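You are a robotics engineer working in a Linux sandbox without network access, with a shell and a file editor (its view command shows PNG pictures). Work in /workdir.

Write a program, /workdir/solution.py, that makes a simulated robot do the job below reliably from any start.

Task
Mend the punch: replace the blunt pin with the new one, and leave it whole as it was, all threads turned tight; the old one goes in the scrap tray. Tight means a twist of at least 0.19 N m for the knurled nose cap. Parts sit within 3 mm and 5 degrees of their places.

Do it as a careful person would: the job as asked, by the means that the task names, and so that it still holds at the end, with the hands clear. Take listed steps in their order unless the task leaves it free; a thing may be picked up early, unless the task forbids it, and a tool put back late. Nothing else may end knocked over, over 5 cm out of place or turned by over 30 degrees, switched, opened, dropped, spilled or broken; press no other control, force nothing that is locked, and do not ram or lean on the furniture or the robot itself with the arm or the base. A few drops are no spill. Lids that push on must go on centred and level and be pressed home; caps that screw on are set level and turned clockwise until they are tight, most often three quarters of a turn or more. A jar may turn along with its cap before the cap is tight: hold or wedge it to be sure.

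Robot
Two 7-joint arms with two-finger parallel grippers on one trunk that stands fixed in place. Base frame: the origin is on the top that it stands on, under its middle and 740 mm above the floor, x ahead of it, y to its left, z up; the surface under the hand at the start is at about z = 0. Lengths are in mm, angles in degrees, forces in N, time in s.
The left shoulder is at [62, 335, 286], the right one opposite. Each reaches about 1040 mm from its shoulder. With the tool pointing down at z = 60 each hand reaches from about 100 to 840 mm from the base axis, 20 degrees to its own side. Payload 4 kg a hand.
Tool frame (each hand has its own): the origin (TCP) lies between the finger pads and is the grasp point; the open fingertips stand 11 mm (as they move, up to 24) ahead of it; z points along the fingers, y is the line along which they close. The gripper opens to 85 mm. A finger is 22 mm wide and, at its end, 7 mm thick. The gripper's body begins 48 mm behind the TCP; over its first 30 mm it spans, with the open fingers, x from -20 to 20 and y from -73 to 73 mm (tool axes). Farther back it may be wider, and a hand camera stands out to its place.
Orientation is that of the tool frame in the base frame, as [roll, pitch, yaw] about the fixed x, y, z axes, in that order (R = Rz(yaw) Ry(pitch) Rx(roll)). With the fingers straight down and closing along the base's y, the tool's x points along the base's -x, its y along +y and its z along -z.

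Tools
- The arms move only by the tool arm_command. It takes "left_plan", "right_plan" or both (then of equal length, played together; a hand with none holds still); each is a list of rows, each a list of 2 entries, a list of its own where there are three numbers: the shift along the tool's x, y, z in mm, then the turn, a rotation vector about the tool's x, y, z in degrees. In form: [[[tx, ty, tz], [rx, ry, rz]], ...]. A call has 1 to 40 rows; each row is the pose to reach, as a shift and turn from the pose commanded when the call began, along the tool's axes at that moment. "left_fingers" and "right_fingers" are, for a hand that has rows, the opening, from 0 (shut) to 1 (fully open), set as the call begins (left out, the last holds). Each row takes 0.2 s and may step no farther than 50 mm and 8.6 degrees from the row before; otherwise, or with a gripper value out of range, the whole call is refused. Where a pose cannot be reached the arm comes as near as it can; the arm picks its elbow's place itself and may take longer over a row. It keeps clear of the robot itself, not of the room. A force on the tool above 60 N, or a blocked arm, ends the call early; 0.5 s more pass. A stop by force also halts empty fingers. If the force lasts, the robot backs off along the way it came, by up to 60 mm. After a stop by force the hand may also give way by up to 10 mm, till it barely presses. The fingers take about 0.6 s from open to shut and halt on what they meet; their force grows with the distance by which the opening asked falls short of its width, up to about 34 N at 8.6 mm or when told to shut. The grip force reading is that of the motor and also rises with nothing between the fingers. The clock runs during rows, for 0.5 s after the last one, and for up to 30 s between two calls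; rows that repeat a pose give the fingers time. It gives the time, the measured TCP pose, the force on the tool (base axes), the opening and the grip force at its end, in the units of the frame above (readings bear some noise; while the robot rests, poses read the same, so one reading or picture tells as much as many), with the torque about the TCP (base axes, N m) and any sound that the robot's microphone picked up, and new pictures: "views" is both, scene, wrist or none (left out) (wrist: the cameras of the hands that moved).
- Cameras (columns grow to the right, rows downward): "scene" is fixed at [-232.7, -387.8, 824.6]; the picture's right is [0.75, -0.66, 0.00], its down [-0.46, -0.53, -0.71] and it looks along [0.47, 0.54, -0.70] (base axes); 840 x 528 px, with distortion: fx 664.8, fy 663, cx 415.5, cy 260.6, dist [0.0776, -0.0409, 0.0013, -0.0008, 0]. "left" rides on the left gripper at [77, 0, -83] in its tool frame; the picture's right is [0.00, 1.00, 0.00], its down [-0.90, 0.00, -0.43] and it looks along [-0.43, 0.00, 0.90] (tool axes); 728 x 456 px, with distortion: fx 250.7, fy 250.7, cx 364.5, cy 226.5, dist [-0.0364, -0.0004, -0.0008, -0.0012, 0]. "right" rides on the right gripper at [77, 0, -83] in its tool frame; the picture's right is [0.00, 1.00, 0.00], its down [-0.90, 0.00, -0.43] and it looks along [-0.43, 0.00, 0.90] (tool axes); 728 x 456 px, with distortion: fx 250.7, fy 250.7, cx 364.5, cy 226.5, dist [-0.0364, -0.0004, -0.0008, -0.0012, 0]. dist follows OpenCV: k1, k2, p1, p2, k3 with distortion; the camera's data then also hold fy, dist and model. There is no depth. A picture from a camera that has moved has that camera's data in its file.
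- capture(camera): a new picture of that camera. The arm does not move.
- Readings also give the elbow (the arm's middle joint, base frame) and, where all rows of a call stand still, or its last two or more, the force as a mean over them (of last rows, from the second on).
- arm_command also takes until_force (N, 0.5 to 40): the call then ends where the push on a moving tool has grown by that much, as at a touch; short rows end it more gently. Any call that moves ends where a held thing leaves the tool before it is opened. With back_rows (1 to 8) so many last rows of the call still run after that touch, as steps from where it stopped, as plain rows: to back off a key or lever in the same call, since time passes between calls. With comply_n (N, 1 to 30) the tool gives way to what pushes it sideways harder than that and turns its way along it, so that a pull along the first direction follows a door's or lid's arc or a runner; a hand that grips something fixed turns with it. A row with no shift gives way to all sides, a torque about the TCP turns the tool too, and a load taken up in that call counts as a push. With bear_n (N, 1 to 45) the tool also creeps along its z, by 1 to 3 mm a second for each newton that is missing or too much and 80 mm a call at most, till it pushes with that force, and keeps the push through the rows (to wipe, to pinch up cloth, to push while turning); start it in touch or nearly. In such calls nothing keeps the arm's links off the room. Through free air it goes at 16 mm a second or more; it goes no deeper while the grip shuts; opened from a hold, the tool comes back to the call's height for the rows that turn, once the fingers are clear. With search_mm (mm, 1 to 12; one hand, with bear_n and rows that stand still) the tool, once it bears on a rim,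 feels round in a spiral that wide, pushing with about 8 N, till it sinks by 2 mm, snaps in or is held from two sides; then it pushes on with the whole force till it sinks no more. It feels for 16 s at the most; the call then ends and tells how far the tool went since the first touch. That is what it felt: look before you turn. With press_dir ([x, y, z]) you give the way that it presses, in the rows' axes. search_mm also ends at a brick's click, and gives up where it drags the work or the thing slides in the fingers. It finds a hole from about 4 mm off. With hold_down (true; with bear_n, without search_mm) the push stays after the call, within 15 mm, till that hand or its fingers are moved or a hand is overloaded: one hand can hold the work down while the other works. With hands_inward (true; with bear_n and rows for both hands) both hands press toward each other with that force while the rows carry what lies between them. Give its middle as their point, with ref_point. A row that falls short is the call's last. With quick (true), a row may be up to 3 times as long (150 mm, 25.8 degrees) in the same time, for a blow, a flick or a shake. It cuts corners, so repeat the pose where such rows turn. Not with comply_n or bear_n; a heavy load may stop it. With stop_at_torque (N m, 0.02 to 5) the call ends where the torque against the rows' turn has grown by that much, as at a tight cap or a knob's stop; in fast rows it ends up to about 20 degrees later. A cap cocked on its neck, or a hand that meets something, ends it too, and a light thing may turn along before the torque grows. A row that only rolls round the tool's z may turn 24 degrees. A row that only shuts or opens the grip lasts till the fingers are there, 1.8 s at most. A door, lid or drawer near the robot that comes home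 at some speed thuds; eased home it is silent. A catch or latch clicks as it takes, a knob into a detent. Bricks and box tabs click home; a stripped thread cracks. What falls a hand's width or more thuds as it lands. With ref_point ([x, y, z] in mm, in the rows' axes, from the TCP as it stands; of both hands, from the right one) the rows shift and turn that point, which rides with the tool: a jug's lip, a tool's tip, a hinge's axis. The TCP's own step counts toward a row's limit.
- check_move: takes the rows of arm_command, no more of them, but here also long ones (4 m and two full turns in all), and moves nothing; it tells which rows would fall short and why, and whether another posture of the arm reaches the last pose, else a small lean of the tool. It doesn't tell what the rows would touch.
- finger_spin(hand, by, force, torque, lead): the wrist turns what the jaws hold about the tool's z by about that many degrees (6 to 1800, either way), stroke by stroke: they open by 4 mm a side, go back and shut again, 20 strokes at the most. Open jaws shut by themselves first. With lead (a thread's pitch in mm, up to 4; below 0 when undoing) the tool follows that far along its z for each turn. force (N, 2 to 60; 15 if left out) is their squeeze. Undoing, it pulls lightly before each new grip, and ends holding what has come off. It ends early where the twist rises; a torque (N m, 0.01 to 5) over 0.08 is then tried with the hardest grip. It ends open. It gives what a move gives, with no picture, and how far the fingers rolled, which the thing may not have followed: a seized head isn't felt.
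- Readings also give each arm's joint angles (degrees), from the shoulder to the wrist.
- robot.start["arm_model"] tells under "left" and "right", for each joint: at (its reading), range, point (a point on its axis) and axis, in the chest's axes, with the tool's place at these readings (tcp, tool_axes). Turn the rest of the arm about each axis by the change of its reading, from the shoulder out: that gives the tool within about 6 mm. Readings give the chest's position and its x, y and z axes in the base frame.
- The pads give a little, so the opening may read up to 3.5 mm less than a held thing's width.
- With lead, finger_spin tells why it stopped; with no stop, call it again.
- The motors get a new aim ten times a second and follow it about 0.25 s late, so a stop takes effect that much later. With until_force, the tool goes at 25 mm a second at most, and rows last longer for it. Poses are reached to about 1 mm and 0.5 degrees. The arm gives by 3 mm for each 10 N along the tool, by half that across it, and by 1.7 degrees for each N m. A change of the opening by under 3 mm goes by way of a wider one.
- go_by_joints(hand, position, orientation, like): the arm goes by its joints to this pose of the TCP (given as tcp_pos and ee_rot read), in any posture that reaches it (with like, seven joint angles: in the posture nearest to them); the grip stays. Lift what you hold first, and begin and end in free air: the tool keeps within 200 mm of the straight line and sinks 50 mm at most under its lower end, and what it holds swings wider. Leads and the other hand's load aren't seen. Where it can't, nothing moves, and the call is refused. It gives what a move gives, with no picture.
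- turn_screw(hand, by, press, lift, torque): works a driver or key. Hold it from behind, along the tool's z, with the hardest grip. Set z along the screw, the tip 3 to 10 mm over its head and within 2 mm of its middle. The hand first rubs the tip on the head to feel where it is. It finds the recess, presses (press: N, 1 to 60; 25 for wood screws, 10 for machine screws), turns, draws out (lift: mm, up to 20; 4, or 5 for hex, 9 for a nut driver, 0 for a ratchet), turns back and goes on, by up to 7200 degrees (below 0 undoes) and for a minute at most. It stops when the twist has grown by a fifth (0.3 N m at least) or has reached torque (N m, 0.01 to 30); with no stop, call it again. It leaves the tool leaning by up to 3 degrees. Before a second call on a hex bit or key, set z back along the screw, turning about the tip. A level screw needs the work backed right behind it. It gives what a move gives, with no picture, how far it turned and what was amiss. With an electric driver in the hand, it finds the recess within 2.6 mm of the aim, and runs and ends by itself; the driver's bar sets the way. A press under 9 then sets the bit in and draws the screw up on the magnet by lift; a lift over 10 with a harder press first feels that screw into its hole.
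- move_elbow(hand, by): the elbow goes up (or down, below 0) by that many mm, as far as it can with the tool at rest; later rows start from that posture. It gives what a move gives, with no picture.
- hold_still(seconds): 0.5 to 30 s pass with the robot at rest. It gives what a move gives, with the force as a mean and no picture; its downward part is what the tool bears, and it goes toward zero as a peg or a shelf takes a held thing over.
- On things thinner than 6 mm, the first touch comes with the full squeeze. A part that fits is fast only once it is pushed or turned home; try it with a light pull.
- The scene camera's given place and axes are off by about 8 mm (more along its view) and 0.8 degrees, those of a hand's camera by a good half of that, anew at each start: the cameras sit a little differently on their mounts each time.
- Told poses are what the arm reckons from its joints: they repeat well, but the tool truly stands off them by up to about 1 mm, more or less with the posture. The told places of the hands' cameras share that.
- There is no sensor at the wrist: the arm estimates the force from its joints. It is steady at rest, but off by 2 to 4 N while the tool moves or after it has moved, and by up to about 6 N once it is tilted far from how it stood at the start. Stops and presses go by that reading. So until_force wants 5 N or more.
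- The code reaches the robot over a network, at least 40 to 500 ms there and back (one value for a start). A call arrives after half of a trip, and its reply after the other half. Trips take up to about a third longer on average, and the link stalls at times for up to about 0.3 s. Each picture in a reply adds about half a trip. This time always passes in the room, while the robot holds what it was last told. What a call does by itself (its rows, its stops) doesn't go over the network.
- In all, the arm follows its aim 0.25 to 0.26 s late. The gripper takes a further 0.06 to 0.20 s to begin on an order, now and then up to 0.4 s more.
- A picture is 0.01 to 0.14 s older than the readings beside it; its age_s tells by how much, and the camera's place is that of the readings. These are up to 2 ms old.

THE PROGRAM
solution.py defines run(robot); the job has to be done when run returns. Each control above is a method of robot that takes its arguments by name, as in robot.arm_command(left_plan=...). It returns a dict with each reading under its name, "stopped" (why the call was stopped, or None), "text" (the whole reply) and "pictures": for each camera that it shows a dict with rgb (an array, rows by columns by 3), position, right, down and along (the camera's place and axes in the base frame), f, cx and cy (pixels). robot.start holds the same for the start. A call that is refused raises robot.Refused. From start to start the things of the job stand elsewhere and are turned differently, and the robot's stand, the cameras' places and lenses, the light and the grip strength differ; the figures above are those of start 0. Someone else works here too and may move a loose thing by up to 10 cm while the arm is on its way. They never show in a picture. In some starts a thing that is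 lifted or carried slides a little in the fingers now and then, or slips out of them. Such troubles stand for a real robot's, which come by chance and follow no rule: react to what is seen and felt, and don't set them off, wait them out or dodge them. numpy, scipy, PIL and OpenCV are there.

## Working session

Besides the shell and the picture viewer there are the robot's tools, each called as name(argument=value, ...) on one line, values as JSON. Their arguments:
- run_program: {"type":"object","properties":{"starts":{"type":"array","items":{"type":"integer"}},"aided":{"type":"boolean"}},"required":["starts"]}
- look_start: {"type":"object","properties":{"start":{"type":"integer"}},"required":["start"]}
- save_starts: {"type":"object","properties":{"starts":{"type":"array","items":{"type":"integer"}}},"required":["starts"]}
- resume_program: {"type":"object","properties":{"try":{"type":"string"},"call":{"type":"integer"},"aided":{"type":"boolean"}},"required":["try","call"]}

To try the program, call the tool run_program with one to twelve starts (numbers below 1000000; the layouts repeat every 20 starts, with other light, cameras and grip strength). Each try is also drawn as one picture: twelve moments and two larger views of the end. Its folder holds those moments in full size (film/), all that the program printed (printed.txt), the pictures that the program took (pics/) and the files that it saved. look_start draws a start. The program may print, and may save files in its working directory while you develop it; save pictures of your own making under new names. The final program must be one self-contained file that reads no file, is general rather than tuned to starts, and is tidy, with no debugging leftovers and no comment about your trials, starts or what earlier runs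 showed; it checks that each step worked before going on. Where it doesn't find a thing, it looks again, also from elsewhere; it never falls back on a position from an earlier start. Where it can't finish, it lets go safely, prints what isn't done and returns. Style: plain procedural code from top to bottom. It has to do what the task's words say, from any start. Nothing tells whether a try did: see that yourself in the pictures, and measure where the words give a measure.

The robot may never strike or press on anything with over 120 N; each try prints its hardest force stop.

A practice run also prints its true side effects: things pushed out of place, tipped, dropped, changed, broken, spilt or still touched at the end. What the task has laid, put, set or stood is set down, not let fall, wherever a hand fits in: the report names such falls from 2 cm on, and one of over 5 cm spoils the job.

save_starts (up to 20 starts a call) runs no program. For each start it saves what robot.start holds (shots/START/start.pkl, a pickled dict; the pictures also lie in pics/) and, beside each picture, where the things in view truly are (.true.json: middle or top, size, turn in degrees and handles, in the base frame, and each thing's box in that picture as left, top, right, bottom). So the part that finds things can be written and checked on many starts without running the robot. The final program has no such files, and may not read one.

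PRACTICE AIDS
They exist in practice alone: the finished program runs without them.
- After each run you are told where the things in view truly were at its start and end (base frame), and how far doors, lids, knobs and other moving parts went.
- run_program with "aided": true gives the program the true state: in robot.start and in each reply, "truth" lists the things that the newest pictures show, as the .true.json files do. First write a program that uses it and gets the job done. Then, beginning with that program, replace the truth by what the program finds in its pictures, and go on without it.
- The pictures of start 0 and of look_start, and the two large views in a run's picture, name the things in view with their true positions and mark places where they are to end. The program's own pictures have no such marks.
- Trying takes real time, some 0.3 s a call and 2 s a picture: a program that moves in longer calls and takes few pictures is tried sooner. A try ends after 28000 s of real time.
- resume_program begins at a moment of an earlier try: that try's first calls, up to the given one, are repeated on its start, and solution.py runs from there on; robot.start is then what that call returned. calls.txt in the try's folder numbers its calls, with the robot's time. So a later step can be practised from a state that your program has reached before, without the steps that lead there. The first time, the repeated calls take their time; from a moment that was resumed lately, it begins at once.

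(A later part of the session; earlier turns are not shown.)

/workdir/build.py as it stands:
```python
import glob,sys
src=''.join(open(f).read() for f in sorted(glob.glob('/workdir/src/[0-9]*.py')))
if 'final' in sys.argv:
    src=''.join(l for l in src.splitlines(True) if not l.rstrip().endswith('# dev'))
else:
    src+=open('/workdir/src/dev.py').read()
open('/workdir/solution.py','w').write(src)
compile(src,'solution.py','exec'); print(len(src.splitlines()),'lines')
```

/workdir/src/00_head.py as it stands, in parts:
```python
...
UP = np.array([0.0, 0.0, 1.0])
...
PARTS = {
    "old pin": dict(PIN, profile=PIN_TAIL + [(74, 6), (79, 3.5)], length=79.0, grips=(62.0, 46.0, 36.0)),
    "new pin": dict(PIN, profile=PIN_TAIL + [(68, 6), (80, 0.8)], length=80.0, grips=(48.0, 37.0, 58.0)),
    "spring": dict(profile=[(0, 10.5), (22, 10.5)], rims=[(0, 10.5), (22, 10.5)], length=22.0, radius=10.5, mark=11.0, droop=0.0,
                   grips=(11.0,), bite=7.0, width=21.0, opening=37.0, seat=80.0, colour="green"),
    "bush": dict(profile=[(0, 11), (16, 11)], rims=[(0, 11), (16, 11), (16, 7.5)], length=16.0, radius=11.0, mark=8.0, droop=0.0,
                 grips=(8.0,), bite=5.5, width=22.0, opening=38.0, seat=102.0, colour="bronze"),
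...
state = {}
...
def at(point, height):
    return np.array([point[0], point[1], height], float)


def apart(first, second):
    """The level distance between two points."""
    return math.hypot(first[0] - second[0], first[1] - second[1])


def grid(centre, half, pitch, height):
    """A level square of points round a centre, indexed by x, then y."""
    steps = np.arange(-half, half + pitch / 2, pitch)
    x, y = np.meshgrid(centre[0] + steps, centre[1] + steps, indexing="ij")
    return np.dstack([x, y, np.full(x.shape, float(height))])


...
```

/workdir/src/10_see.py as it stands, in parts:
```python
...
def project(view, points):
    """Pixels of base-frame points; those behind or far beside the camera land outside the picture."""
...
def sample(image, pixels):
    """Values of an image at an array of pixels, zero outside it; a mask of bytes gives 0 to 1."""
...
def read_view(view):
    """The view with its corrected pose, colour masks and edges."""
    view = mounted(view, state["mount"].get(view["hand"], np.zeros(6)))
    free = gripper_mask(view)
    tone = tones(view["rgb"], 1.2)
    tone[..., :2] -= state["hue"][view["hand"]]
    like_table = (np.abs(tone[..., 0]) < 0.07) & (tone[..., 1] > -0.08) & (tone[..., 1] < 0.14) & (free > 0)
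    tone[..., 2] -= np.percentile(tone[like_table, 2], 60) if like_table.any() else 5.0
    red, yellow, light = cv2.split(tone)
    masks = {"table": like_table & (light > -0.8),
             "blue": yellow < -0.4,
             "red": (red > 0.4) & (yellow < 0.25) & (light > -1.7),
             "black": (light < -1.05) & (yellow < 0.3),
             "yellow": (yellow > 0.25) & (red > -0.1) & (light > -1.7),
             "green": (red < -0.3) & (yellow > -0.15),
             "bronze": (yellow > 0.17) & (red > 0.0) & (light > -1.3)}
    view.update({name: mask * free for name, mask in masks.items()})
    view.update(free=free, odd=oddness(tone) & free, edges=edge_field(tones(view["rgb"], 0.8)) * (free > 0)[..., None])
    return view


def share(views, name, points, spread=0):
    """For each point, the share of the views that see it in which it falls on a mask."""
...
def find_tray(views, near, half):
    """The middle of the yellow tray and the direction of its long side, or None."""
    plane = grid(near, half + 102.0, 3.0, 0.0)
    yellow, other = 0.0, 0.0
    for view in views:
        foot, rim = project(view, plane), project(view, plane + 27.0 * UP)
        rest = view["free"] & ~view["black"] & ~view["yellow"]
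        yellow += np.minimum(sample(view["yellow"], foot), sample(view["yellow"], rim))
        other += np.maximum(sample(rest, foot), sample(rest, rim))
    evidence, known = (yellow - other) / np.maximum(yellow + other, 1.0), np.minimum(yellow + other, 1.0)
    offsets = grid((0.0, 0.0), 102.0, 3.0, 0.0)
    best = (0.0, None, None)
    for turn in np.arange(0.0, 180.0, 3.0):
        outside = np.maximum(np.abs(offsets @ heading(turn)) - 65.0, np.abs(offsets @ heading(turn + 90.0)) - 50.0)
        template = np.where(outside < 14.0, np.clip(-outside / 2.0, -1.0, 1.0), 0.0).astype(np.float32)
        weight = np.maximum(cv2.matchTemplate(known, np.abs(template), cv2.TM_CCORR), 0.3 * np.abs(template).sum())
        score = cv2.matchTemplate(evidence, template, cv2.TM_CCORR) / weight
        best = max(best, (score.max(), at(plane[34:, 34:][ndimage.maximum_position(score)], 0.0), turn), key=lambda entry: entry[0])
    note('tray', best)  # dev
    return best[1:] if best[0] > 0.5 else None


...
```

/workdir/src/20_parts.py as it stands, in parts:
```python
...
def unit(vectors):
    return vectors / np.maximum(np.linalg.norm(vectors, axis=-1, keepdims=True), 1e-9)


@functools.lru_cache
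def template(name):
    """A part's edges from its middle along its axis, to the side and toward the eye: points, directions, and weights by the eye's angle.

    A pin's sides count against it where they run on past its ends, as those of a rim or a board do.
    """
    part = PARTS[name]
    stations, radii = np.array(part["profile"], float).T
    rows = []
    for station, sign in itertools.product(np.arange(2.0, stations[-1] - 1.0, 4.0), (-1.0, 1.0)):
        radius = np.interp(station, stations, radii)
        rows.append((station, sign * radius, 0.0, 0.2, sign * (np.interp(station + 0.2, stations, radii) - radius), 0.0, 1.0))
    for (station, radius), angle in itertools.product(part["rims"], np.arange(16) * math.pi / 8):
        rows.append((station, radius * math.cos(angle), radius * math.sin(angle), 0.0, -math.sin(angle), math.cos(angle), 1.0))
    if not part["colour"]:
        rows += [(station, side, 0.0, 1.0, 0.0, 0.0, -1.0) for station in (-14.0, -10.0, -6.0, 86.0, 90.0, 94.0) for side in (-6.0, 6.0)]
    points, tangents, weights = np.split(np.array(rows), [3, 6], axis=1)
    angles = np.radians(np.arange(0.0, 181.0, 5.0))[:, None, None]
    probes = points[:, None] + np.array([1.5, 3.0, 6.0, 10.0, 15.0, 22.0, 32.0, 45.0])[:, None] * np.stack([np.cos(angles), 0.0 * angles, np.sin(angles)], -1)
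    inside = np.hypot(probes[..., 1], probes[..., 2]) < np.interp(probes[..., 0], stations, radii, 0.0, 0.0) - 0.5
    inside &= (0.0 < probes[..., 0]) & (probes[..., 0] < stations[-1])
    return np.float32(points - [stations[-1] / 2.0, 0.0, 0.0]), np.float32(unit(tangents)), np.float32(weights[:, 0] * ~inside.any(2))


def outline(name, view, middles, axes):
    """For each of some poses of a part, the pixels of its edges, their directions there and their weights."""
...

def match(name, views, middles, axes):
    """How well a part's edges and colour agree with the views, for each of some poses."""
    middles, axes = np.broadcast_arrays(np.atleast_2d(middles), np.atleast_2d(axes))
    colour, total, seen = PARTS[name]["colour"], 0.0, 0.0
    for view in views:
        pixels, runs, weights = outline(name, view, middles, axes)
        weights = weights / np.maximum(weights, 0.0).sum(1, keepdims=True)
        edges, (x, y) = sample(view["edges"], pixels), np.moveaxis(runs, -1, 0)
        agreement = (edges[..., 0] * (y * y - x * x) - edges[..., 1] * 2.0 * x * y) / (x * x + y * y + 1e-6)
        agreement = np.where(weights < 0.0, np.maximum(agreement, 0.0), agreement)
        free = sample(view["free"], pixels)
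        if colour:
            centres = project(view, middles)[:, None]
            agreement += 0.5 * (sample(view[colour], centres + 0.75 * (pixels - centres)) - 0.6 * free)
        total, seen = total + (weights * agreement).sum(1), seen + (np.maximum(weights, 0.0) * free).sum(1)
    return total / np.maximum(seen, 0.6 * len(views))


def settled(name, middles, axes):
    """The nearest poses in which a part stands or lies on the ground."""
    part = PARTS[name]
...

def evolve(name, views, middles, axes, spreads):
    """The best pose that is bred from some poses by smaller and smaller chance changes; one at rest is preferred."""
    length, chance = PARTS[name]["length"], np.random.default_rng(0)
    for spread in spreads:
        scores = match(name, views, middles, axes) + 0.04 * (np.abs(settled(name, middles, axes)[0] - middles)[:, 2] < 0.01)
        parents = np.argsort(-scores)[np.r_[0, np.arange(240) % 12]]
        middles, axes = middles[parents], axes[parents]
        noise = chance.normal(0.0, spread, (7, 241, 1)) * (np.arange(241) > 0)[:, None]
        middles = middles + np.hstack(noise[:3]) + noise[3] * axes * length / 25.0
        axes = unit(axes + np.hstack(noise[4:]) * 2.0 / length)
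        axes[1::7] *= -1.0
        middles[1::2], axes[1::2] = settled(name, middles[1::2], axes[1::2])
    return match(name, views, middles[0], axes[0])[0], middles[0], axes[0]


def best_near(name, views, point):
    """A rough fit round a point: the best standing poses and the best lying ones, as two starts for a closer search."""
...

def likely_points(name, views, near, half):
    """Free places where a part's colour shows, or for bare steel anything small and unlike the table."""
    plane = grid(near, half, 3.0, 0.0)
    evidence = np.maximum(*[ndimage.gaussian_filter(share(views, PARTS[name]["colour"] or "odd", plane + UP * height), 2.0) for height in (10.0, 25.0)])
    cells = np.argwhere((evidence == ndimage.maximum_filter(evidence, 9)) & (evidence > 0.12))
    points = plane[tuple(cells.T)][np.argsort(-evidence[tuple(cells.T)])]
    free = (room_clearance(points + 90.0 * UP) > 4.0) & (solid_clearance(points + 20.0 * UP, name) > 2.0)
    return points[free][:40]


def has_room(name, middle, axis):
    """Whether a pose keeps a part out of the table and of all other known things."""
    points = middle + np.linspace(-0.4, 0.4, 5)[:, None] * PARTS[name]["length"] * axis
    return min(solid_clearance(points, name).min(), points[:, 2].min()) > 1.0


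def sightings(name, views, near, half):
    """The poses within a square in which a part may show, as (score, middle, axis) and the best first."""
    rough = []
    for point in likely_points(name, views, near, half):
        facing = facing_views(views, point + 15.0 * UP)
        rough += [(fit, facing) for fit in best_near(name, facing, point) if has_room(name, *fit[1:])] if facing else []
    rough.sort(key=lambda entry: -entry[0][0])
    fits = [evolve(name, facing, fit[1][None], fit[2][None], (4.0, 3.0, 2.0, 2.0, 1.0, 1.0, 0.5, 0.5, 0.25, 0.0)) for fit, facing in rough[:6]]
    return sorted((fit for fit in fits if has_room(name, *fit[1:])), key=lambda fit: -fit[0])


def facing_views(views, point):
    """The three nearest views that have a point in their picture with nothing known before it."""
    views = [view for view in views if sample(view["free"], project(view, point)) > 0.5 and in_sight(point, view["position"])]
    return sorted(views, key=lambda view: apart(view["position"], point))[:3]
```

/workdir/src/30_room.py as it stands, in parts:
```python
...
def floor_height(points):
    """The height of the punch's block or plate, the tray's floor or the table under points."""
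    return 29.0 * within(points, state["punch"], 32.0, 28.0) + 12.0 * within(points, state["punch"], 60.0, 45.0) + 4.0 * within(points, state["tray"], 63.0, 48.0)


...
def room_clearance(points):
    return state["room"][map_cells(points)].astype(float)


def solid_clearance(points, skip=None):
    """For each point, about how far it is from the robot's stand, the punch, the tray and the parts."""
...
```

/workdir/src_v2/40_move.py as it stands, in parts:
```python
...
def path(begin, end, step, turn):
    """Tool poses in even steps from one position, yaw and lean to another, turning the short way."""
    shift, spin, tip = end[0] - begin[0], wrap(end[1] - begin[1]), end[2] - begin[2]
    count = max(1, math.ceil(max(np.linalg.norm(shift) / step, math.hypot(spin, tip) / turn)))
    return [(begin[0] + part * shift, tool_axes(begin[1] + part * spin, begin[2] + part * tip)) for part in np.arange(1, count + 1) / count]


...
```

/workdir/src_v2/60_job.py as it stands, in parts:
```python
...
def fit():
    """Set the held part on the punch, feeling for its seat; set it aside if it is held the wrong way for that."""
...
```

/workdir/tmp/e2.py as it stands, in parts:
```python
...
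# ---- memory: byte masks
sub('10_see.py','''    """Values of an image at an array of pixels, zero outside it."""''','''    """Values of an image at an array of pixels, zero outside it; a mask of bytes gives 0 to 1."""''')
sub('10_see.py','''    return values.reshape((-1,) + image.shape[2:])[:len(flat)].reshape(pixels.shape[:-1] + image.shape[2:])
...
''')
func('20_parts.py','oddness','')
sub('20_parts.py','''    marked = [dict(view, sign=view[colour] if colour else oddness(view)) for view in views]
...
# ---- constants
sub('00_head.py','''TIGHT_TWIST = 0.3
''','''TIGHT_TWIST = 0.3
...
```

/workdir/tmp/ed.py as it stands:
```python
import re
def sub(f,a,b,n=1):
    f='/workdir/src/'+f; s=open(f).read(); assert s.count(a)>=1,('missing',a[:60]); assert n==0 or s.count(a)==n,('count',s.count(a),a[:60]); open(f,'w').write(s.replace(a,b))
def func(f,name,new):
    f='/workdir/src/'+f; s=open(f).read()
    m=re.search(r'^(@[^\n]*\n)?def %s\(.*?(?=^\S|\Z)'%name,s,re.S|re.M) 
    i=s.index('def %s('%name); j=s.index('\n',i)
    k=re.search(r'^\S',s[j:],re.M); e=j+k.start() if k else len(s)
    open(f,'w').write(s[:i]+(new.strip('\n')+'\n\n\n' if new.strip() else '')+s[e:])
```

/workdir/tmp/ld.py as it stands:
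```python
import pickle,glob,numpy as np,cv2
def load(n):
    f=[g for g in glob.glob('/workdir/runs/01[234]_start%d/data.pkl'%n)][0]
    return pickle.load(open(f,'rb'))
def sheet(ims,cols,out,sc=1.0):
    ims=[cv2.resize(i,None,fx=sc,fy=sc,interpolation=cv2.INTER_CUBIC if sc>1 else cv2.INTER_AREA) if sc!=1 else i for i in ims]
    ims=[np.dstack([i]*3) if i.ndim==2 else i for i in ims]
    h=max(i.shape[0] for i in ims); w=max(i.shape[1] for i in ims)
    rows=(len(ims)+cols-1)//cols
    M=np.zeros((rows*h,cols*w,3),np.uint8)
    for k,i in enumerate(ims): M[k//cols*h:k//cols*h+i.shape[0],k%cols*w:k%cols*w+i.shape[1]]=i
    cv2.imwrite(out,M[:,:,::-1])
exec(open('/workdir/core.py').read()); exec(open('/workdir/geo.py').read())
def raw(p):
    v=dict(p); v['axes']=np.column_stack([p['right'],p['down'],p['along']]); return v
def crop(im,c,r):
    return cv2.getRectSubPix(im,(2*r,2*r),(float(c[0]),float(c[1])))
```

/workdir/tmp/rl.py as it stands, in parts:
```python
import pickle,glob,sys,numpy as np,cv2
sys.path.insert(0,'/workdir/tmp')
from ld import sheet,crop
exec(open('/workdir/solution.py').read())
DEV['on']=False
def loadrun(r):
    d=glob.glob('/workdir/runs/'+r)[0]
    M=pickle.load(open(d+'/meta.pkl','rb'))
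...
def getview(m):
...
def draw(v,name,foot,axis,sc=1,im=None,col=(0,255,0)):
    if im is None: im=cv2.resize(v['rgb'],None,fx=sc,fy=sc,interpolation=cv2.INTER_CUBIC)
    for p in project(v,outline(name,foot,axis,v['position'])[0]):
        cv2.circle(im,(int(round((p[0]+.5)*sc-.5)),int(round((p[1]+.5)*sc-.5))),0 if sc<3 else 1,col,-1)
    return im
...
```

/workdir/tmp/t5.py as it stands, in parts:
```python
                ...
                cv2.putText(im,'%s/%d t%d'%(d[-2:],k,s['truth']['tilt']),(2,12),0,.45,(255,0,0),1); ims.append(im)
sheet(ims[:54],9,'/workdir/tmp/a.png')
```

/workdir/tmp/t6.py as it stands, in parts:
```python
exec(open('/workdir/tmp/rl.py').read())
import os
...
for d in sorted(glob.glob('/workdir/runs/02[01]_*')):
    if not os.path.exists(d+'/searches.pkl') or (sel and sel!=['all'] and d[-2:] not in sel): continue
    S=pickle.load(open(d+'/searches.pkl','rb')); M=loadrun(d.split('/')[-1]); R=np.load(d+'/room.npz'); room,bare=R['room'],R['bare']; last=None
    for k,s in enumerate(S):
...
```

```bash
cd /workdir && python - <<'E'
import sys; sys.path.insert(0,'/workdir/tmp')
from ed import *
sub('20_parts.py','np.argsort(-scores)[np.r_[0, np.arange(240) % 12]]','np.resize(np.argsort(-scores)[:12], 241)')
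E
python build.py; export OMP_NUM_THREADS=1 OPENBLAS_NUM_THREADS=1; (python tmp/t6.py 21,26,33,31,32 > tmp/o1.txt 2>&1 &  python tmp/t6.py 34,35,36,38,39 > tmp/o2.txt 2>&1; wait); cat tmp/o1.txt tmp/o2.txt
```

```text
1485 lines
21 0 new d 78 t0 OK  0.73 e[0.4 1.2 0. ] t0 | false 0.69 [-262. -247.   59.] 2.2s
21 1 bus d 57 t0 BAD None | false 1.02 [ 152. -285.   13.] 1.0s
21 2 spr d 83 t0 OK  1.22 e[-0.5  1.5 -0. ] t1 | false [] 0.1s
21 3 old d  6 t95 OK  0.58 e[ 1.   0.8 -0.3] t96 | false 0.57 [ 378. -274.   44.] 0.8s
21 4 spr d224 t90 BAD 0.84 e[-2.7  2.2 -2.9] t90 | false [] 0.1s
26 0 new d 83 t0 OK  0.93 e[ 1.  -0.5  0. ] t0 | false 0.62 [-77. 391.  12.] 1.8s
26 1 cap d279 t90 BAD 1.33 e[-0.1 -4.8  2.8] t98 | false [] 0.5s
26 2 bus d 61 t90 BAD None | false 0.87 [ 203. -122.   11.] 1.0s
26 3 spr d 19 t90 BAD None | false [] 0.1s
26 4 old d  5 t95 OK  0.62 e[ 2.  -0.6 -0.3] t96 | false 0.58 [ 504. -175.    9.] 1.0s
26 5 spr d 37 t0 OK  1.16 e[ 0.7 -0.4  0. ] t1 | false [] 0.1s
26 6 bus d 12 t90 OK  1.09 e[ 0.3  0.6 -2.2] t164 | false 0.81 [ 199. -122.   13.] 0.4s
26 7 cap d 64 t90 OK  1.26 e[ 1.3 -0.1 -1. ] t90 | false 0.97 [235. 136.  23.] 0.5s
33 0 new d105 t0 OK  0.94 e[ 0.4 -1.8  0. ] t0 | false 0.76 [-78. 446.   9.] 1.6s
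33 1 cap d 42 t90 OK  1.33 e[ 0.4 -1.2 -1. ] t89 | false 0.01 [58. 55. 53.] 0.3s
33 2 bus d246 - BAD None | false [] 0.0s
33 3 bus d205 - BAD None | false 0.75 [ 200. -170.   19.] 0.7s
33 10 spr d 97 t90 OK  0.88 e[ 0.3 -0.7  0.5] t91 | false [] 0.0s
33 12 old d140 t95 OK  0.94 e[ 0.6 -2.5 -0.3] t96 | false 0.59 [ 424. -204.   10.] 1.2s
33 13 old d  5 t95 OK  0.62 e[ 0.3 -1.  -0.3] t96 | false 0.60 [ 424. -185.    7.] 0.8s
33 14 new d138 t95 BAD 0.56 e[ 0.7 -2.  -0.3] t96 | false 0.87 [ 425. -198.    9.] 0.8s
33 15 spr d107 t90 OK  0.88 e[-0.4 -1.1 -2.9] t86 | false [] 0.1s
33 16 new d 44 t95 BAD None | false 0.60 [414. 126.  39.] 0.9s
31 0 new d 95 t0 OK  0.73 e[ 0.1 -1.1  0. ] t0 | false 0.50 [284. 115.   9.] 1.7s
31 2 bus d  1 t0 OK  1.20 e[-0.2 -1.4  0. ] t180 | false [] 0.1s
31 3 old d 97 t95 OK  0.76 e[ 0.6 -0.8 -0.3] t96 | false 0.72 [ 450. -230.   16.] 0.8s
31 4 old d 99 t95 OK  0.79 e[ 0.7 -0.9 -0.3] t96 | false 0.62 [655. -70.  13.] 0.9s
31 15 spr d 48 t180 OK  1.12 e[ 0.3 -1.4  0. ] t2 | false [] 0.1s
31 16 spr d 26 t90 OK  0.84 e[-0.2 -1.5  0.5] t90 | false [] 0.1s
31 18 cap d594 t90 BAD None | false 0.38 [428. -74.  30.] 0.3s
32 0 new d130 t0 BAD 0.79 e[-0.9  0.2  0. ] t0 | false 0.83 [-102. -316.    9.] 1.9s
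32 1 cap d 65 t90 OK  1.37 e[-1.7 -0.7 -1.6] t84 | false 0.43 [202.  80.  29.] 0.4s
32 2 bus d 30 t0 OK  1.18 e[-0.3 -0.6  0. ] t180 | false [] 0.1s
32 3 spr d  1 t0 OK  1.14 e[-1.1 -0.3 -0. ] t1 | false [] 0.1s
32 4 old d188 t95 OK  0.79 e[-1.1 -0.4 -0.3] t96 | false 0.57 [ 447. -113.    9.] 0.7s
32 5 old d  6 t95 OK  0.65 e[-0.1 -0.8 -0.3] t96 | false 0.50 [241.  35.  21.] 0.9s
32 6 new d  5 t0 OK  0.77 e[-0.6 -0.4  0. ] t0 | false 0.53 [-164. -104.   51.] 1.2s
32 16 spr d  3 t0 OK  1.13 e[-1.  -0.4  0. ] t0 | false [] 0.1s
32 17 bus d432 t180 BAD None | false 0.63 [ 189. -157.   17.] 0.2s
32 19 cap d 73 t90 OK  1.21 e[-0.9 -0.4 -1. ] t90 | false 0.27 [183. -32.  18.] 0.2s
32 20 cap d127 t90 OK  1.15 e[-1.5 -0.3  0. ] t90 | false 0.33 [ 255. -131.   15.] 0.5s
34 0 new d 86 t0 OK  0.97 e[-1.8  0.5  0. ] t0 | false 0.65 [-146.  260.    9.] 2.2s
34 3 spr d  8 t0 OK  1.17 e[-1.8  1.1 -0. ] t1 | false [] 0.1s
34 4 old d 38 t95 OK  0.63 e[-0.6  0.1 -0.3] t96 | false 0.58 [238.  28.  21.] 1.0s
34 5 new d121 t95 OK  0.59 e[-1.3 -0.2 -0.3] t96 | false 0.55 [456. 180.   9.] 1.1s
34 6 new d190 t95 BAD None | false 0.59 [498. -62.  11.] 1.1s
35 0 new d160 t0 OK  0.82 e[0.6 2.  0. ] t0 | false 0.61 [ -86. -302.    9.] 1.9s
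35 2 bus d 92 t0 BAD None | false [] 0.1s
35 4 old d  5 t95 BAD 0.60 e[ 0.7  2.1 -0.3] t96 | false 0.78 [ 482. -102.   12.] 0.8s
35 5 spr d 50 t0 OK  1.24 e[ 0.4  1.5 -0. ] t1 | false [] 0.1s
35 6 spr d 20 t90 OK  1.00 e[-0.8  2.7  1. ] t5 | false [] 0.1s
35 7 cap d  1 t0 OK  1.20 e[-1.5 -0.5  0. ] t0 | false 0.44 [240. -81.  18.] 0.5s
36 0 new d110 t0 OK  0.74 e[-0.8  0.2  0. ] t0 | false 0.56 [-101. -383.    9.] 1.8s
36 1 bus d 57 t0 OK  1.20 e[-0.4 -0.5  0. ] t180 | false [] 0.1s
36 2 spr d 87 t0 BAD None | false [] 0.1s
36 3 old d167 t95 OK  0.92 e[-1.2 -1.1 -0.3] t96 | false 0.41 [ 351. -176.    9.] 0.9s
36 4 old d118 t95 OK  0.87 e[-1.9 -1.2 -0.3] t96 | false 0.46 [ 358. -122.   11.] 1.0s
36 5 old d  0 t95 OK  0.61 e[-1.6 -0.4 -0.3] t96 | false 0.42 [ 360. -116.    9.] 1.0s
36 6 new d  1 t0 OK  0.76 e[-1.1  0.   0. ] t0 | false 0.52 [310. 324.   9.] 0.8s
36 8 spr d 25 t90 OK  0.89 e[-0.6 -0.1  0.5] t90 | false [] 0.1s
36 9 spr d  7 t90 OK  0.90 e[ 0.4  0.5 -1.8] t87 | false [] 0.1s
38 0 new d122 t0 OK  0.79 e[0.2 0.4 0. ] t0 | false 0.76 [-80. 454.  12.] 1.9s
38 1 cap d 37 t90 OK  1.24 e[-0.8  0.3 -1. ] t90 | false 0.65 [189. -31.  18.] 0.2s
38 2 bus d 66 t180 OK  1.17 e[-0.2 -0.4  0. ] t178 | false [] 0.1s
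38 3 spr d 88 t90 OK  0.90 e[-0.4  0.   0.5] t94 | false [] 0.1s
38 5 old d  5 t95 OK  0.62 e[-1.3  0.6 -0.3] t96 | false 0.45 [69.  6. 59.] 0.8s
38 6 new d 95 t95 BAD None | false 0.57 [368. -89.   9.] 0.9s
38 7 new d 53 t95 BAD 0.62 e[-1.2  0.1 -0.3] t96 | false 0.85 [370. -77.   9.] 0.7s
38 8 bus d 36 t0 OK  1.25 e[-0.  -0.6  0. ] t180 | false [] 0.1s
38 9 cap d 13 t90 OK  1.27 e[-0.9 -0.6 -1. ] t90 | false 0.57 [200.  78.  24.] 0.4s
39 0 new d305 t95 BAD 0.44 e[-0.8 -0.8 -0.3] t96 | false 0.77 [-101. -424.    9.] 1.6s
39 1 cap d 34 t90 OK  1.18 e[ 0.2  0.7 -1. ] t90 | false 0.18 [ 176. -108.   30.] 0.3s
39 2 bus d 60 t90 OK  1.08 e[0.2 0.9 0. ] t90 | false [] 0.2s
39 3 old d 98 t95 OK  0.59 e[-0.7  0.6 -0.3] t96 | false 0.50 [ 227. -379.   15.] 0.8s
39 4 new d 76 t95 OK  0.55 e[ 1.   0.3 -0.3] t96 | false 0.44 [295. 179.   9.] 0.8s
39 5 new d 68 t95 OK  0.47 e[-0.7  0.7 -0.3] t96 | false 0.38 [-79. 219.   9.] 0.8s
39 6 spr d105 t90 OK  0.86 e[-0.8 -0.   0.5] t90 | false [] 0.1s
39 7 bus d  2 t90 BAD 1.03 e[ 0.6  1.9 -3. ] t170 | false 0.78 [ 263. -280.    5.] 0.2s
39 8 cap d 77 t90 OK  1.30 e[ 1.  -2.1 -1. ] t90 | false 0.14 [ 142. -106.   20.] 0.5s
```

```bash
cd /workdir && cat > tmp/t7.py <<'E'
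exec(open('/workdir/tmp/rl.py').read())
ims=[]
def dr(v,name,mid,ax,r=55,sz=220,lines=True):
    dist=np.linalg.norm(mid-v['position']); p=project(v,mid); R=int(max(12,250*r/dist))
    if not (0<p[0]<728 and 0<p[1]<456): return np.zeros((sz,sz,3),np.uint8)
    im=cv2.resize(crop(v['rgb'],p,R),(sz,sz),interpolation=cv2.INTER_CUBIC)
    if lines:
        px,_,w=outline(name,v,mid[None],ax[None])
        for q,ww in zip(px[0],w[0]):
            if ww: cv2.circle(im,tuple(np.round((q-p+R)*sz/(2*R)-.5).astype(int).tolist()),1,(0,255,0) if ww>0 else (255,0,0),-1)
    return im
for a in sys.argv[1:]:
    r,k=a.split('/'); k=int(k); d=sorted(glob.glob('/workdir/runs/02*_start'+r))[-1]
    S=pickle.load(open(d+'/searches.pkl','rb')); M=loadrun(d.split('/')[-1]); R=np.load(d+'/room.npz'); s=S[k]; name=s['name']
    views=[getview(M[i]) for i in s['idx']]
    state.update(poses=s['poses'],punch=s['punch'],tray=s['tray'],room=R['room'],bare=R['bare'])
    F=sightings(name,views,s['spot'],420.0 if k==0 else 240.0); c=np.array(s['truth']['centre'],float)
    L=likely_points(name,views,s['spot'],240.)
    print(a,'n',len(L),'nearest',min([apart(p,c) for p in L],default=None),'room',room_clearance(at(c,90)[None]),solid_clearance(at(c,20)[None],name),'facing',len(facing_views(views,c)),list(s['poses']))
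    good=[f for f in F if np.linalg.norm(f[1]-c)<25]; bad=[f for f in F if np.linalg.norm(f[1]-c)>=25]
    for f,ln in ((good[0] if good else (0,c,UP),bool(good)),(bad[0] if bad else (0,c,UP),bool(bad))):
        vs=sorted(views,key=lambda v:apart(v['position'],f[1]))[:3]
        for v in (vs+vs+vs)[:3]:
            im=dr(v,name,f[1],f[2],lines=ln); cv2.putText(im,'%s %.2f'%(a,f[0]),(2,12),0,.45,(255,0,0),1); ims.append(im)
sheet(ims,6,'/workdir/tmp/a.png')
E
python tmp/t7.py 21/1 26/3 33/14 38/6 38/7 39/5
```

```text
21/1 n 40 nearest 218.17028263032933 room [124.] [58.41525824] facing 3 ['old pin', 'spring', 'new pin', 'cap']
26/3 n 1 nearest 0.9717146917799425 room [70.3125] [93.68736973] facing 3 ['old pin', 'new pin', 'cap', 'bush']
33/14 n 15 nearest 19.211813167939173 room [147.875] [47.23832384] facing 3 ['cap', 'spring', 'old pin']
38/6 n 16 nearest 20.705348255549488 room [112.75] [16.09071285] facing 3 ['cap', 'bush', 'spring', 'old pin']
38/7 n 12 nearest 23.12185063941091 room [54.375] [82.29680371] facing 3 ['cap', 'bush', 'spring', 'old pin']
39/5 n 18 nearest 20.753159286704424 room [67.1875] [76.42665294] facing 3 ['cap', 'bush', 'spring', 'old pin']
```

View /workdir/tmp/a.png

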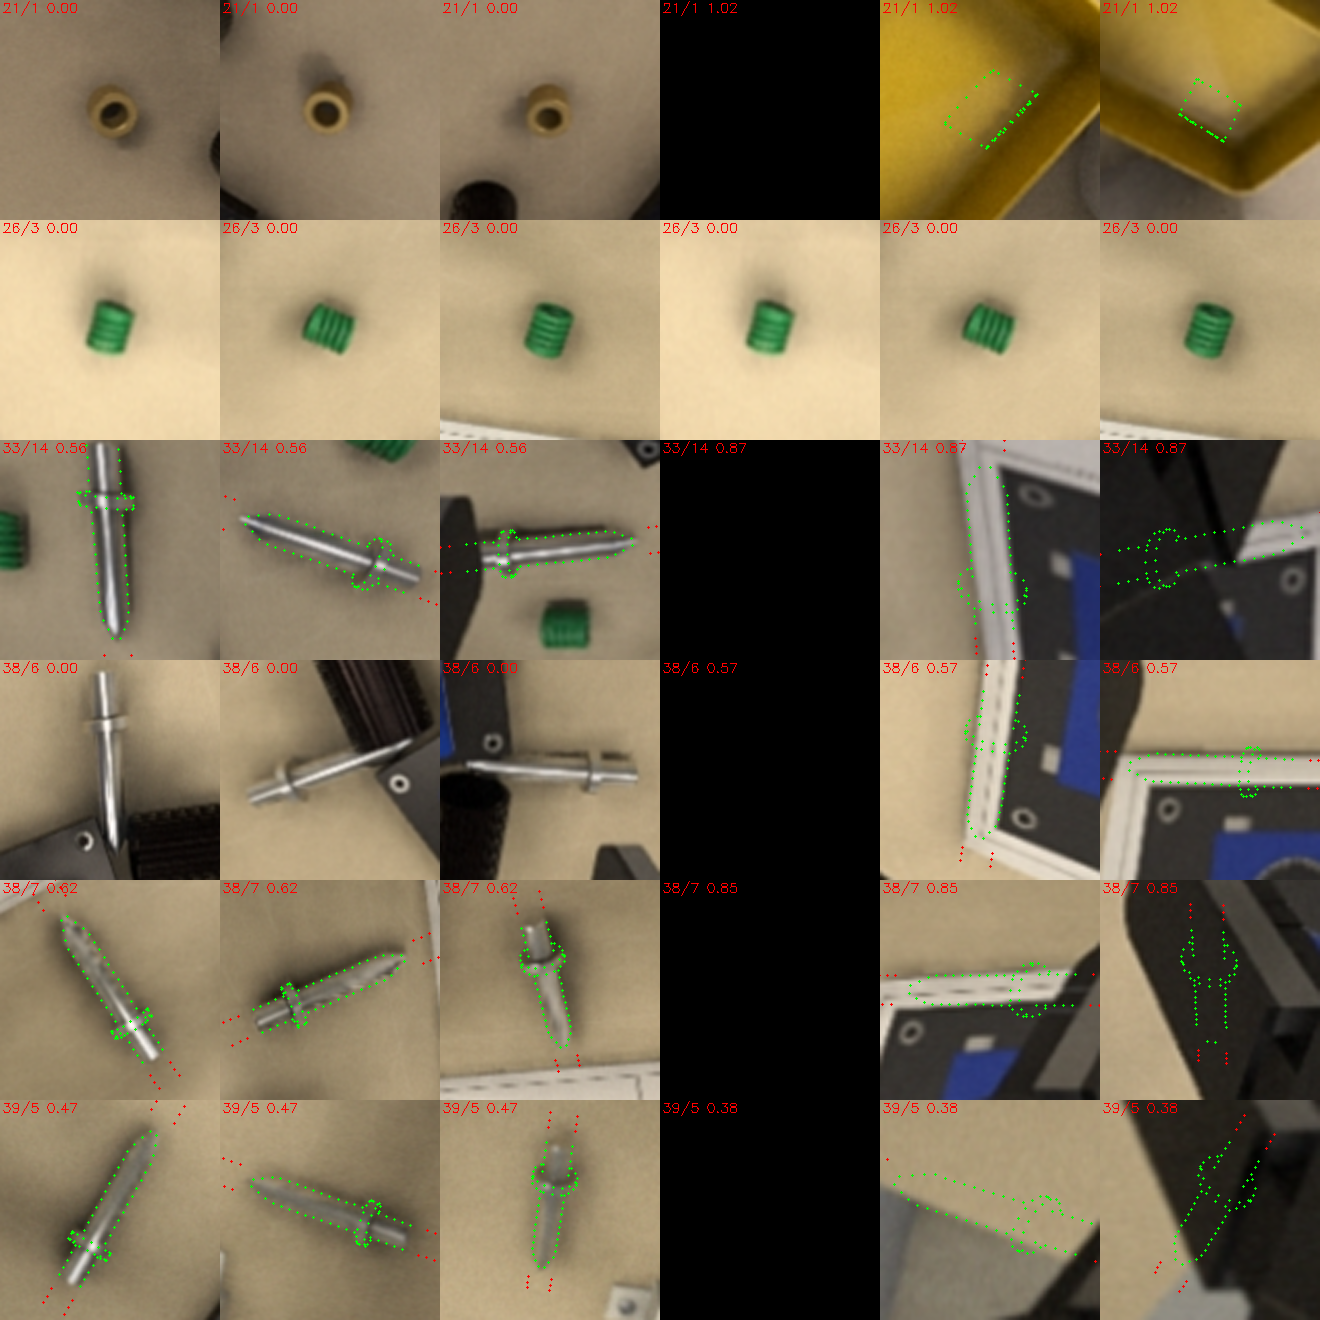

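```bash
cd /workdir && python - <<'E'
import sys; sys.path.insert(0,'/workdir/tmp')
from ed import *
func('20_parts.py','template','''
def template(name):
    """A part's edges from its middle along its axis, to the side and toward the eye: points, directions, and weights by the eye's angle.

    A pin's sides count against it where they run on past its ends, as those of a rim or a board do.
    """
    part = PARTS[name]
    stations, radii = np.array(part["profile"], float).T
    rows = []
    for station, sign in itertools.product(np.arange(2.0, stations[-1] - 1.0, 4.0), (-1.0, 1.0)):
        radius = np.interp(station, stations, radii)
        rows.append((station, sign * radius, 0.0, 0.2, sign * (np.interp(station + 0.2, stations, radii) - radius), 0.0, 1.0))
    for (station, radius), angle in itertools.product(part["rims"], np.arange(16) * math.pi / 8):
        rows.append((station, radius * math.cos(angle), radius * math.sin(angle), 0.0, -math.sin(angle), math.cos(angle), 1.0))
    if not part["colour"]:
        rows += [(station, side, 0.0, 1.0, 0.0, 0.0, -1.0) for station in (-14.0, -10.0, -6.0, 86.0, 90.0, 94.0) for side in (-6.0, 6.0)]
    points, tangents, weights = np.split(np.array(rows), [3, 6], axis=1)
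    angles = np.radians(np.arange(0.0, 181.0, 5.0))[:, None, None]
    probes = points[:, None] + np.array([1.5, 3.0, 6.0, 10.0, 15.0, 22.0, 32.0, 45.0])[:, None] * np.stack([np.cos(angles), 0.0 * angles, np.sin(angles)], -1)
    inside = np.hypot(probes[..., 1], probes[..., 2]) < np.interp(probes[..., 0], stations, radii, 0.0, 0.0) - 0.5
    return np.float32(points - [stations[-1] / 2.0, 0.0, 0.0]), np.float32(unit(tangents)), np.float32(weights[:, 0] * ~inside.any(2))
''')
func('20_parts.py','match','''
def match(name, views, middles, axes):
    """How well a part's edges, its colour and the ground round it agree with the views, for each of some poses."""
    middles, axes = np.broadcast_arrays(np.atleast_2d(middles), np.atleast_2d(axes))
    colour, total, seen = PARTS[name]["colour"], 0.0, 0.0
    for view in views:
        pixels, runs, weights = outline(name, view, middles, axes)
        weights = weights / np.maximum(weights, 0.0).sum(1, keepdims=True)
        edges, free, (x, y) = sample(view["edges"], pixels), sample(view["free"], pixels), np.moveaxis(runs, -1, 0)
        agreement = (edges[..., 0] * (y * y - x * x) - edges[..., 1] * 2.0 * x * y) / (x * x + y * y + 1e-6)
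        centres = project(view, middles)[:, None]
        if colour:
            agreement += 0.5 * (sample(view[colour], centres + 0.75 * (pixels - centres)) - sample(view[colour], centres + 1.6 * (pixels - centres)) - 0.4 * free)
        else:
            outward = np.stack([y, -x], -1)
            outward *= np.sign(((pixels - centres) * outward).sum(-1, keepdims=True))
            agreement = np.where(weights < 0.0, np.maximum(agreement, 0.0), agreement + 0.4 * (sample(view["ground"], pixels + 7.0 * outward) - 0.6 * free))
        total, seen = total + (weights * agreement).sum(1), seen + (np.maximum(weights, 0.0) * free).sum(1)
    return total / np.maximum(seen, 0.6 * len(views))
''')
sub('10_see.py','''    view.update({name: mask * free for name, mask in masks.items()})
''','''    masks["ground"] = masks["table"] | masks["yellow"]
    view.update({name: mask * free for name, mask in masks.items()})
''')
sub('20_parts.py','''        axes[1::7] *= -1.0
        middles[1::2], axes[1::2] = settled(name, middles[1::2], axes[1::2])
''','''        axes[1::7] *= -1.0
        middles[1::2], axes[1::2] = settled(name, middles[1::2], axes[1::2])
''')
func('20_parts.py','evolve','''
def evolve(name, views, middles, axes, spreads):
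    """The best score and pose that are bred from some poses by smaller and smaller chance changes; a pose at rest is preferred."""
    length, chance = PARTS[name]["length"], np.random.default_rng(0)
    for spread in spreads:
        afloat = middles[:, 2] - settled(name, middles, axes)[0][:, 2]
        scores = match(name, views, middles, axes) - 0.05 * (afloat != 0.0) + 0.1 * np.minimum(afloat, 0.0)
        parents = np.resize(np.argsort(-scores)[:12], 241)
        noise = chance.normal(0.0, spread, (7, 241, 1)) * (np.arange(241) > 0)[:, None]
        middles = middles[parents] + np.hstack(noise[:3]) + noise[3] * axes[parents] * length / 25.0
        axes = unit(axes[parents] + np.hstack(noise[4:]) * 2.0 / length)
        axes[1::7] *= -1.0
        middles[1::2], axes[1::2] = settled(name, middles[1::2], axes[1::2])
    return scores.max(), middles[0], axes[0]
''')
func('20_parts.py','likely_points','''
def likely_points(name, views, near, half):
    """Free places where a patch of a part's colour shows, or for bare steel anything small and unlike the table."""
    plane = grid(near, half, 3.0, 0.0)
    evidence = np.maximum(*[share(views, PARTS[name]["colour"] or "odd", plane + UP * height) for height in (10.0, 25.0)])
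    evidence = ndimage.gaussian_filter(evidence, 2.0) - 0.8 * ndimage.gaussian_filter(evidence, 12.0)
    cells = np.argwhere((evidence == ndimage.maximum_filter(evidence, 9)) & (evidence > 0.1))
    points = plane[tuple(cells.T)][np.argsort(-evidence[tuple(cells.T)])]
    free = (room_clearance(points + 90.0 * UP) > 4.0) & (solid_clearance(points + 50.0 * UP, name) > 0.0) & (points[:, 0] > -50.0)
    return points[free][:50]
''')
func('20_parts.py','sightings','''
def sightings(name, views, near, half):
    """The poses within a square in which a part may show, as (score, middle, axis) and the best first."""
    rough = []
    for point in likely_points(name, views, near, half):
        facing = facing_views(views, at(point, floor_height(point) + 15.0))
        rough += [(fit, facing) for fit in best_near(name, facing, point) if has_room(name, *fit[1:])] if len(facing) > 1 else []
    rough.sort(key=lambda entry: -entry[0][0])
    fits = [evolve(name, facing, fit[1][None], fit[2][None], (4.0, 3.0, 2.0, 2.0, 1.0, 1.0, 0.5, 0.5, 0.25, 0.0)) for fit, facing in rough[:6]]
    return sorted((fit for fit in fits if has_room(name, *fit[1:])), key=lambda fit: -fit[0])
''')
sub('20_parts.py','points[:, 2].min()) > 1.0','points[:, 2].min()) > -1.0')
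E
python build.py; export OMP_NUM_THREADS=1 OPENBLAS_NUM_THREADS=1; (python tmp/t6.py 21,26,33,31,32 > tmp/o1.txt 2>&1 &  python tmp/t6.py 34,35,36,38,39 > tmp/o2.txt 2>&1; wait); cat tmp/o1.txt tmp/o2.txt | grep -v "OK  1.*t[01] | false \[\]"
```

```text
1488 lines
21 0 new d 78 t0 OK  0.75 e[0.4 1.1 0. ] t0 | false 0.59 [ 229. -257.    9.] 2.6s
21 1 bus d 57 t0 OK  1.31 e[0.2 1.  0. ] t180 | false 0.46 [ 137. -205.   15.] 0.3s
21 3 old d  6 t95 OK  0.70 e[ 1.   0.8 -0.3] t96 | false 0.55 [ 214. -216.   13.] 1.0s
21 4 spr d224 t90 OK  0.92 e[1.1 1.9 0.7] t130 | false [] 0.1s
26 0 new d 83 t0 OK  0.99 e[ 1.  -0.6  0. ] t0 | false 0.45 [ 193. -108.   44.] 2.6s
26 1 cap d279 t90 BAD None | false 0.42 [245.  49.  30.] 0.7s
26 2 bus d 61 t90 OK  1.14 e[0.6 0.  0. ] t90 | false 0.68 [ 270. -211.   17.] 0.3s
26 3 spr d 19 t90 OK  1.05 e[1.  0.3 1. ] t11 | false [] 0.1s
26 4 old d  5 t95 OK  0.73 e[ 1.8 -0.8 -0.3] t96 | false 0.54 [ 256. -212.   13.] 1.6s
26 6 bus d 12 t90 OK  1.13 e[ 0.2  0.1 -2. ] t162 | false 0.51 [ 269. -103.   15.] 0.4s
26 7 cap d 64 t90 OK  1.36 e[ 0.8  0.2 -1. ] t90 | false 0.34 [291. 307.  18.] 0.7s
33 0 new d105 t0 OK  1.01 e[ 0.3 -1.8  0. ] t0 | false 0.53 [ 227. -280.    9.] 2.5s
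33 1 cap d 42 t90 OK  1.42 e[ 0.7 -0.9 -1. ] t90 | false 0.34 [244.  61.  30.] 0.9s
33 2 bus d246 - BAD None | false [] 0.0s
33 3 bus d205 - BAD None | false [] 0.1s
33 10 spr d 97 t90 OK  1.06 e[-0.1 -1.5  1.1] t21 | false [] 0.1s
33 12 old d140 t95 OK  1.02 e[ 0.6 -2.5 -0.3] t96 | false 0.52 [ 281. -231.    9.] 1.4s
33 13 old d  5 t95 OK  0.73 e[ 0.1 -1.1 -0.3] t96 | false 0.57 [ 432. -281.    9.] 1.6s
33 14 new d138 t95 OK  0.68 e[ 0.9 -1.7 -0.3] t96 | false 0.47 [ 269. -155.   49.] 2.0s
33 15 spr d107 t90 OK  0.90 e[ 0.8 -2.2  0.5] t90 | false [] 0.1s
33 16 new d 44 t95 OK  0.53 e[ 1.4 -0.2 -0.3] t96 | false 0.43 [61. 11.  9.] 1.4s
31 0 new d 95 t0 OK  0.78 e[-0. -1.  0.] t0 | false 0.48 [658. -36.  44.] 2.7s
31 2 bus d  1 t0 OK  1.29 e[-0.2 -1.4  0. ] t180 | false [] 0.1s
31 3 old d 97 t95 OK  0.82 e[ 0.5 -0.9 -0.3] t96 | false 0.48 [660. -34.  44.] 1.6s
31 4 old d 99 t95 OK  0.87 e[ 0.5 -0.9 -0.3] t96 | false 0.81 [655. -66.  13.] 1.6s
31 16 spr d 26 t90 OK  0.94 e[-0.1 -1.5  0.5] t90 | false [] 0.1s
31 18 cap d594 t90 BAD None | false 0.28 [437. -81.  30.] 1.0s
32 0 new d130 t0 OK  0.91 e[-0.9  0.1  0. ] t0 | false 0.55 [ 263. -263.   52.] 2.4s
32 1 cap d 65 t90 OK  1.40 e[-1.  -0.5 -1. ] t90 | false 0.29 [220.  78.  30.] 0.9s
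32 2 bus d 30 t0 OK  1.27 e[-0.4 -0.7  0. ] t180 | false [] 0.1s
32 4 old d188 t95 OK  0.79 e[-1.  -0.3 -0.3] t96 | false 0.48 [ 264. -203.   13.] 1.2s
32 5 old d  6 t95 OK  0.76 e[ 0.2 -0.7 -0.3] t96 | false 0.59 [ 180. -227.   13.] 1.5s
32 6 new d  5 t0 BAD 0.89 e[-0.7 -0.5  0. ] t0 | false 0.92 [ 279. -232.    9.] 1.7s
32 17 bus d432 t180 BAD None | false 0.44 [ 189. -151.   15.] 0.2s
32 19 cap d 73 t90 OK  1.31 e[-1.  -0.4 -1. ] t90 | false 0.81 [230.  67.  32.] 0.8s
32 20 cap d127 t90 OK  1.25 e[-1.5 -0.2  0. ] t90 | false 0.66 [215.  77.  30.] 1.0s
34 0 new d 86 t0 OK  1.05 e[-1.8  0.4  0. ] t0 | false 0.59 [ 559. -183.    9.] 2.2s
34 4 old d 38 t95 OK  0.74 e[-0.5  0.1 -0.3] t96 | false 0.62 [61.  4.  9.] 1.6s
34 5 new d121 t95 OK  0.72 e[-1.2 -0.2 -0.3] t96 | false 0.69 [ 278. -222.    9.] 2.1s
34 6 new d190 t95 BAD 0.38 e[18.8 10.1 -0.3] t96 | false 0.47 [ 224. -126.    9.] 2.0s
35 0 new d160 t0 OK  0.97 e[0.6 2.  0. ] t0 | false 0.48 [ 316. -205.   44.] 2.9s
35 2 bus d 92 t0 BAD 0.83 e[1.7 3.5 5. ] t180 | false 0.55 [ 252. -187.   16.] 0.2s
35 4 old d  5 t95 BAD 0.71 e[ 0.9  2.1 -0.3] t96 | false 0.72 [479. -99.  16.] 1.3s
35 6 spr d 20 t90 OK  1.02 e[-0.8  2.4  1.1] t6 | false [] 0.1s
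35 7 cap d  1 t0 OK  1.21 e[-1.4 -0.5  0. ] t0 | false 0.39 [293. -51.  30.] 0.7s
36 0 new d110 t0 OK  0.83 e[-0.9  0.5  0. ] t0 | false 0.51 [  35. -268.    9.] 3.2s
36 1 bus d 57 t0 OK  1.27 e[-0.4 -0.5  0. ] t180 | false [] 0.1s
36 2 spr d 87 t0 OK  1.34 e[-1.9 -1.   0. ] t6 | false [] 0.1s
36 3 old d167 t95 OK  0.89 e[-1.  -0.9 -0.3] t96 | false 0.55 [ 255. -212.   13.] 1.8s
36 4 old d118 t95 OK  0.92 e[-2.  -1.2 -0.3] t96 | false 0.56 [ 178. -182.    9.] 1.6s
36 5 old d  0 t95 OK  0.72 e[-1.5 -0.3 -0.3] t96 | false 0.43 [ 193. -212.   53.] 1.5s
36 6 new d  1 t0 OK  0.86 e[-1.2  0.1  0. ] t0 | false 0.52 [310. 332.   9.] 1.6s
36 8 spr d 25 t90 OK  0.98 e[-0.7 -0.1  0.5] t90 | false [] 0.1s
36 9 spr d  7 t90 OK  0.91 e[0.5 0.  0.5] t90 | false [] 0.1s
38 0 new d122 t0 OK  0.91 e[0.2 0.4 0. ] t0 | false 0.59 [ 223. -276.    9.] 3.0s
38 1 cap d 37 t90 OK  1.30 e[-0.7  0.6 -1. ] t90 | false 0.22 [217.  78.  30.] 0.7s
38 2 bus d 66 t180 OK  1.26 e[-0.1 -0.2  0. ] t180 | false [] 0.1s
38 3 spr d 88 t90 OK  0.96 e[-0.5  0.7  0.5] t90 | false [] 0.1s
38 5 old d  5 t95 OK  0.73 e[-1.3  0.6 -0.3] t96 | false 0.46 [  10. -294.    9.] 1.4s
38 6 new d 95 t95 OK  0.49 e[-0.3  0.  -0.3] t96 | false 0.46 [ 268. -155.   44.] 1.7s
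38 7 new d 53 t95 OK  0.73 e[-1.1  0.2 -0.3] t96 | false 0.56 [61.  8.  9.] 1.5s
38 8 bus d 36 t0 OK  1.33 e[-0.  -0.5  0. ] t180 | false [] 0.1s
38 9 cap d 13 t90 OK  1.38 e[-0.8  0.1 -1. ] t90 | false 0.53 [200.  81.  30.] 0.8s
39 0 new d305 t95 OK  0.57 e[-0.7 -0.6 -0.3] t96 | false 0.53 [ 268. -253.   44.] 2.6s
39 1 cap d 34 t90 OK  1.28 e[ 0.2  0.9 -1. ] t90 | false 0.16 [ 179. -131.   18.] 0.8s
39 2 bus d 60 t90 OK  1.14 e[0.3 0.8 0. ] t90 | false [] 0.2s
39 3 old d 98 t95 OK  0.66 e[-0.7  0.6 -0.3] t96 | false 0.56 [ 227. -384.    9.] 1.8s
39 4 new d 76 t95 OK  0.68 e[ 0.9  0.2 -0.3] t96 | false 0.49 [ 271. -267.   44.] 1.7s
39 5 new d 68 t95 OK  0.59 e[-0.6  0.6 -0.3] t96 | false 0.40 [ 58. -18.   9.] 1.6s
39 6 spr d105 t90 OK  0.94 e[-0.9 -0.1  0.5] t90 | false [] 0.1s
39 7 bus d  2 t90 OK  1.09 e[ 0.5  0.9 -3. ] t180 | false 0.57 [ 190. -261.   15.] 0.3s
39 8 cap d 77 t90 OK  1.49 e[ 0.8 -1.9 -1. ] t90 | false 0.36 [221. -36.  30.] 1.1s
```

```bash
cd /workdir && python - <<'E'
import sys; sys.path.insert(0,'/workdir/tmp')
from ed import *
sub('00_head.py','rims=[(0, 10.5), (22, 10.5)]','rims=[(0, 6.5), (0, 10.5), (7.3, 10.5), (14.7, 10.5), (22, 10.5), (22, 6.5)]')
sub('00_head.py','rims=[(0, 11), (16, 11), (16, 7.5)]','rims=[(0, 7.0), (0, 11), (16, 11), (16, 7.0)]')
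E
python build.py; sed -i 's/im=dr(v,name,f\[1\],f\[2\],lines=ln)/im=dr(v,name,f[1],f[2],55 if "pin" in name or name=="cap" else 24,lines=ln)/' tmp/t7.py; python tmp/t7.py 26/3 26/6 39/7 32/6 31/4 35/2
```

```text
1488 lines
26/3 n 1 nearest 0.9717146917799425 room [70.3125] [93.68736973] facing 3 ['old pin', 'new pin', 'cap', 'bush']
26/6 n 4 nearest 1.4498468804044458 room [155.875] [15.94782589] facing 3 ['cap', 'old pin', 'new pin', 'spring']
39/7 n 4 nearest 0.8846217494108914 room [146.375] [20.82590053] facing 3 ['cap', 'old pin', 'new pin', 'spring']
32/6 n 22 nearest 5.381449618829485 room [303.] [35.40379138] facing 2 ['cap', 'bush', 'spring', 'old pin']
31/4 n 18 nearest 17.004302133434372 room [124.] [26.69066979] facing 3 ['new pin', 'cap', 'bush', 'spring']
35/2 n 3 nearest 3.2575782244145 room [175.] [-6.56101989] facing 3 ['old pin', 'spring', 'new pin', 'cap']
```

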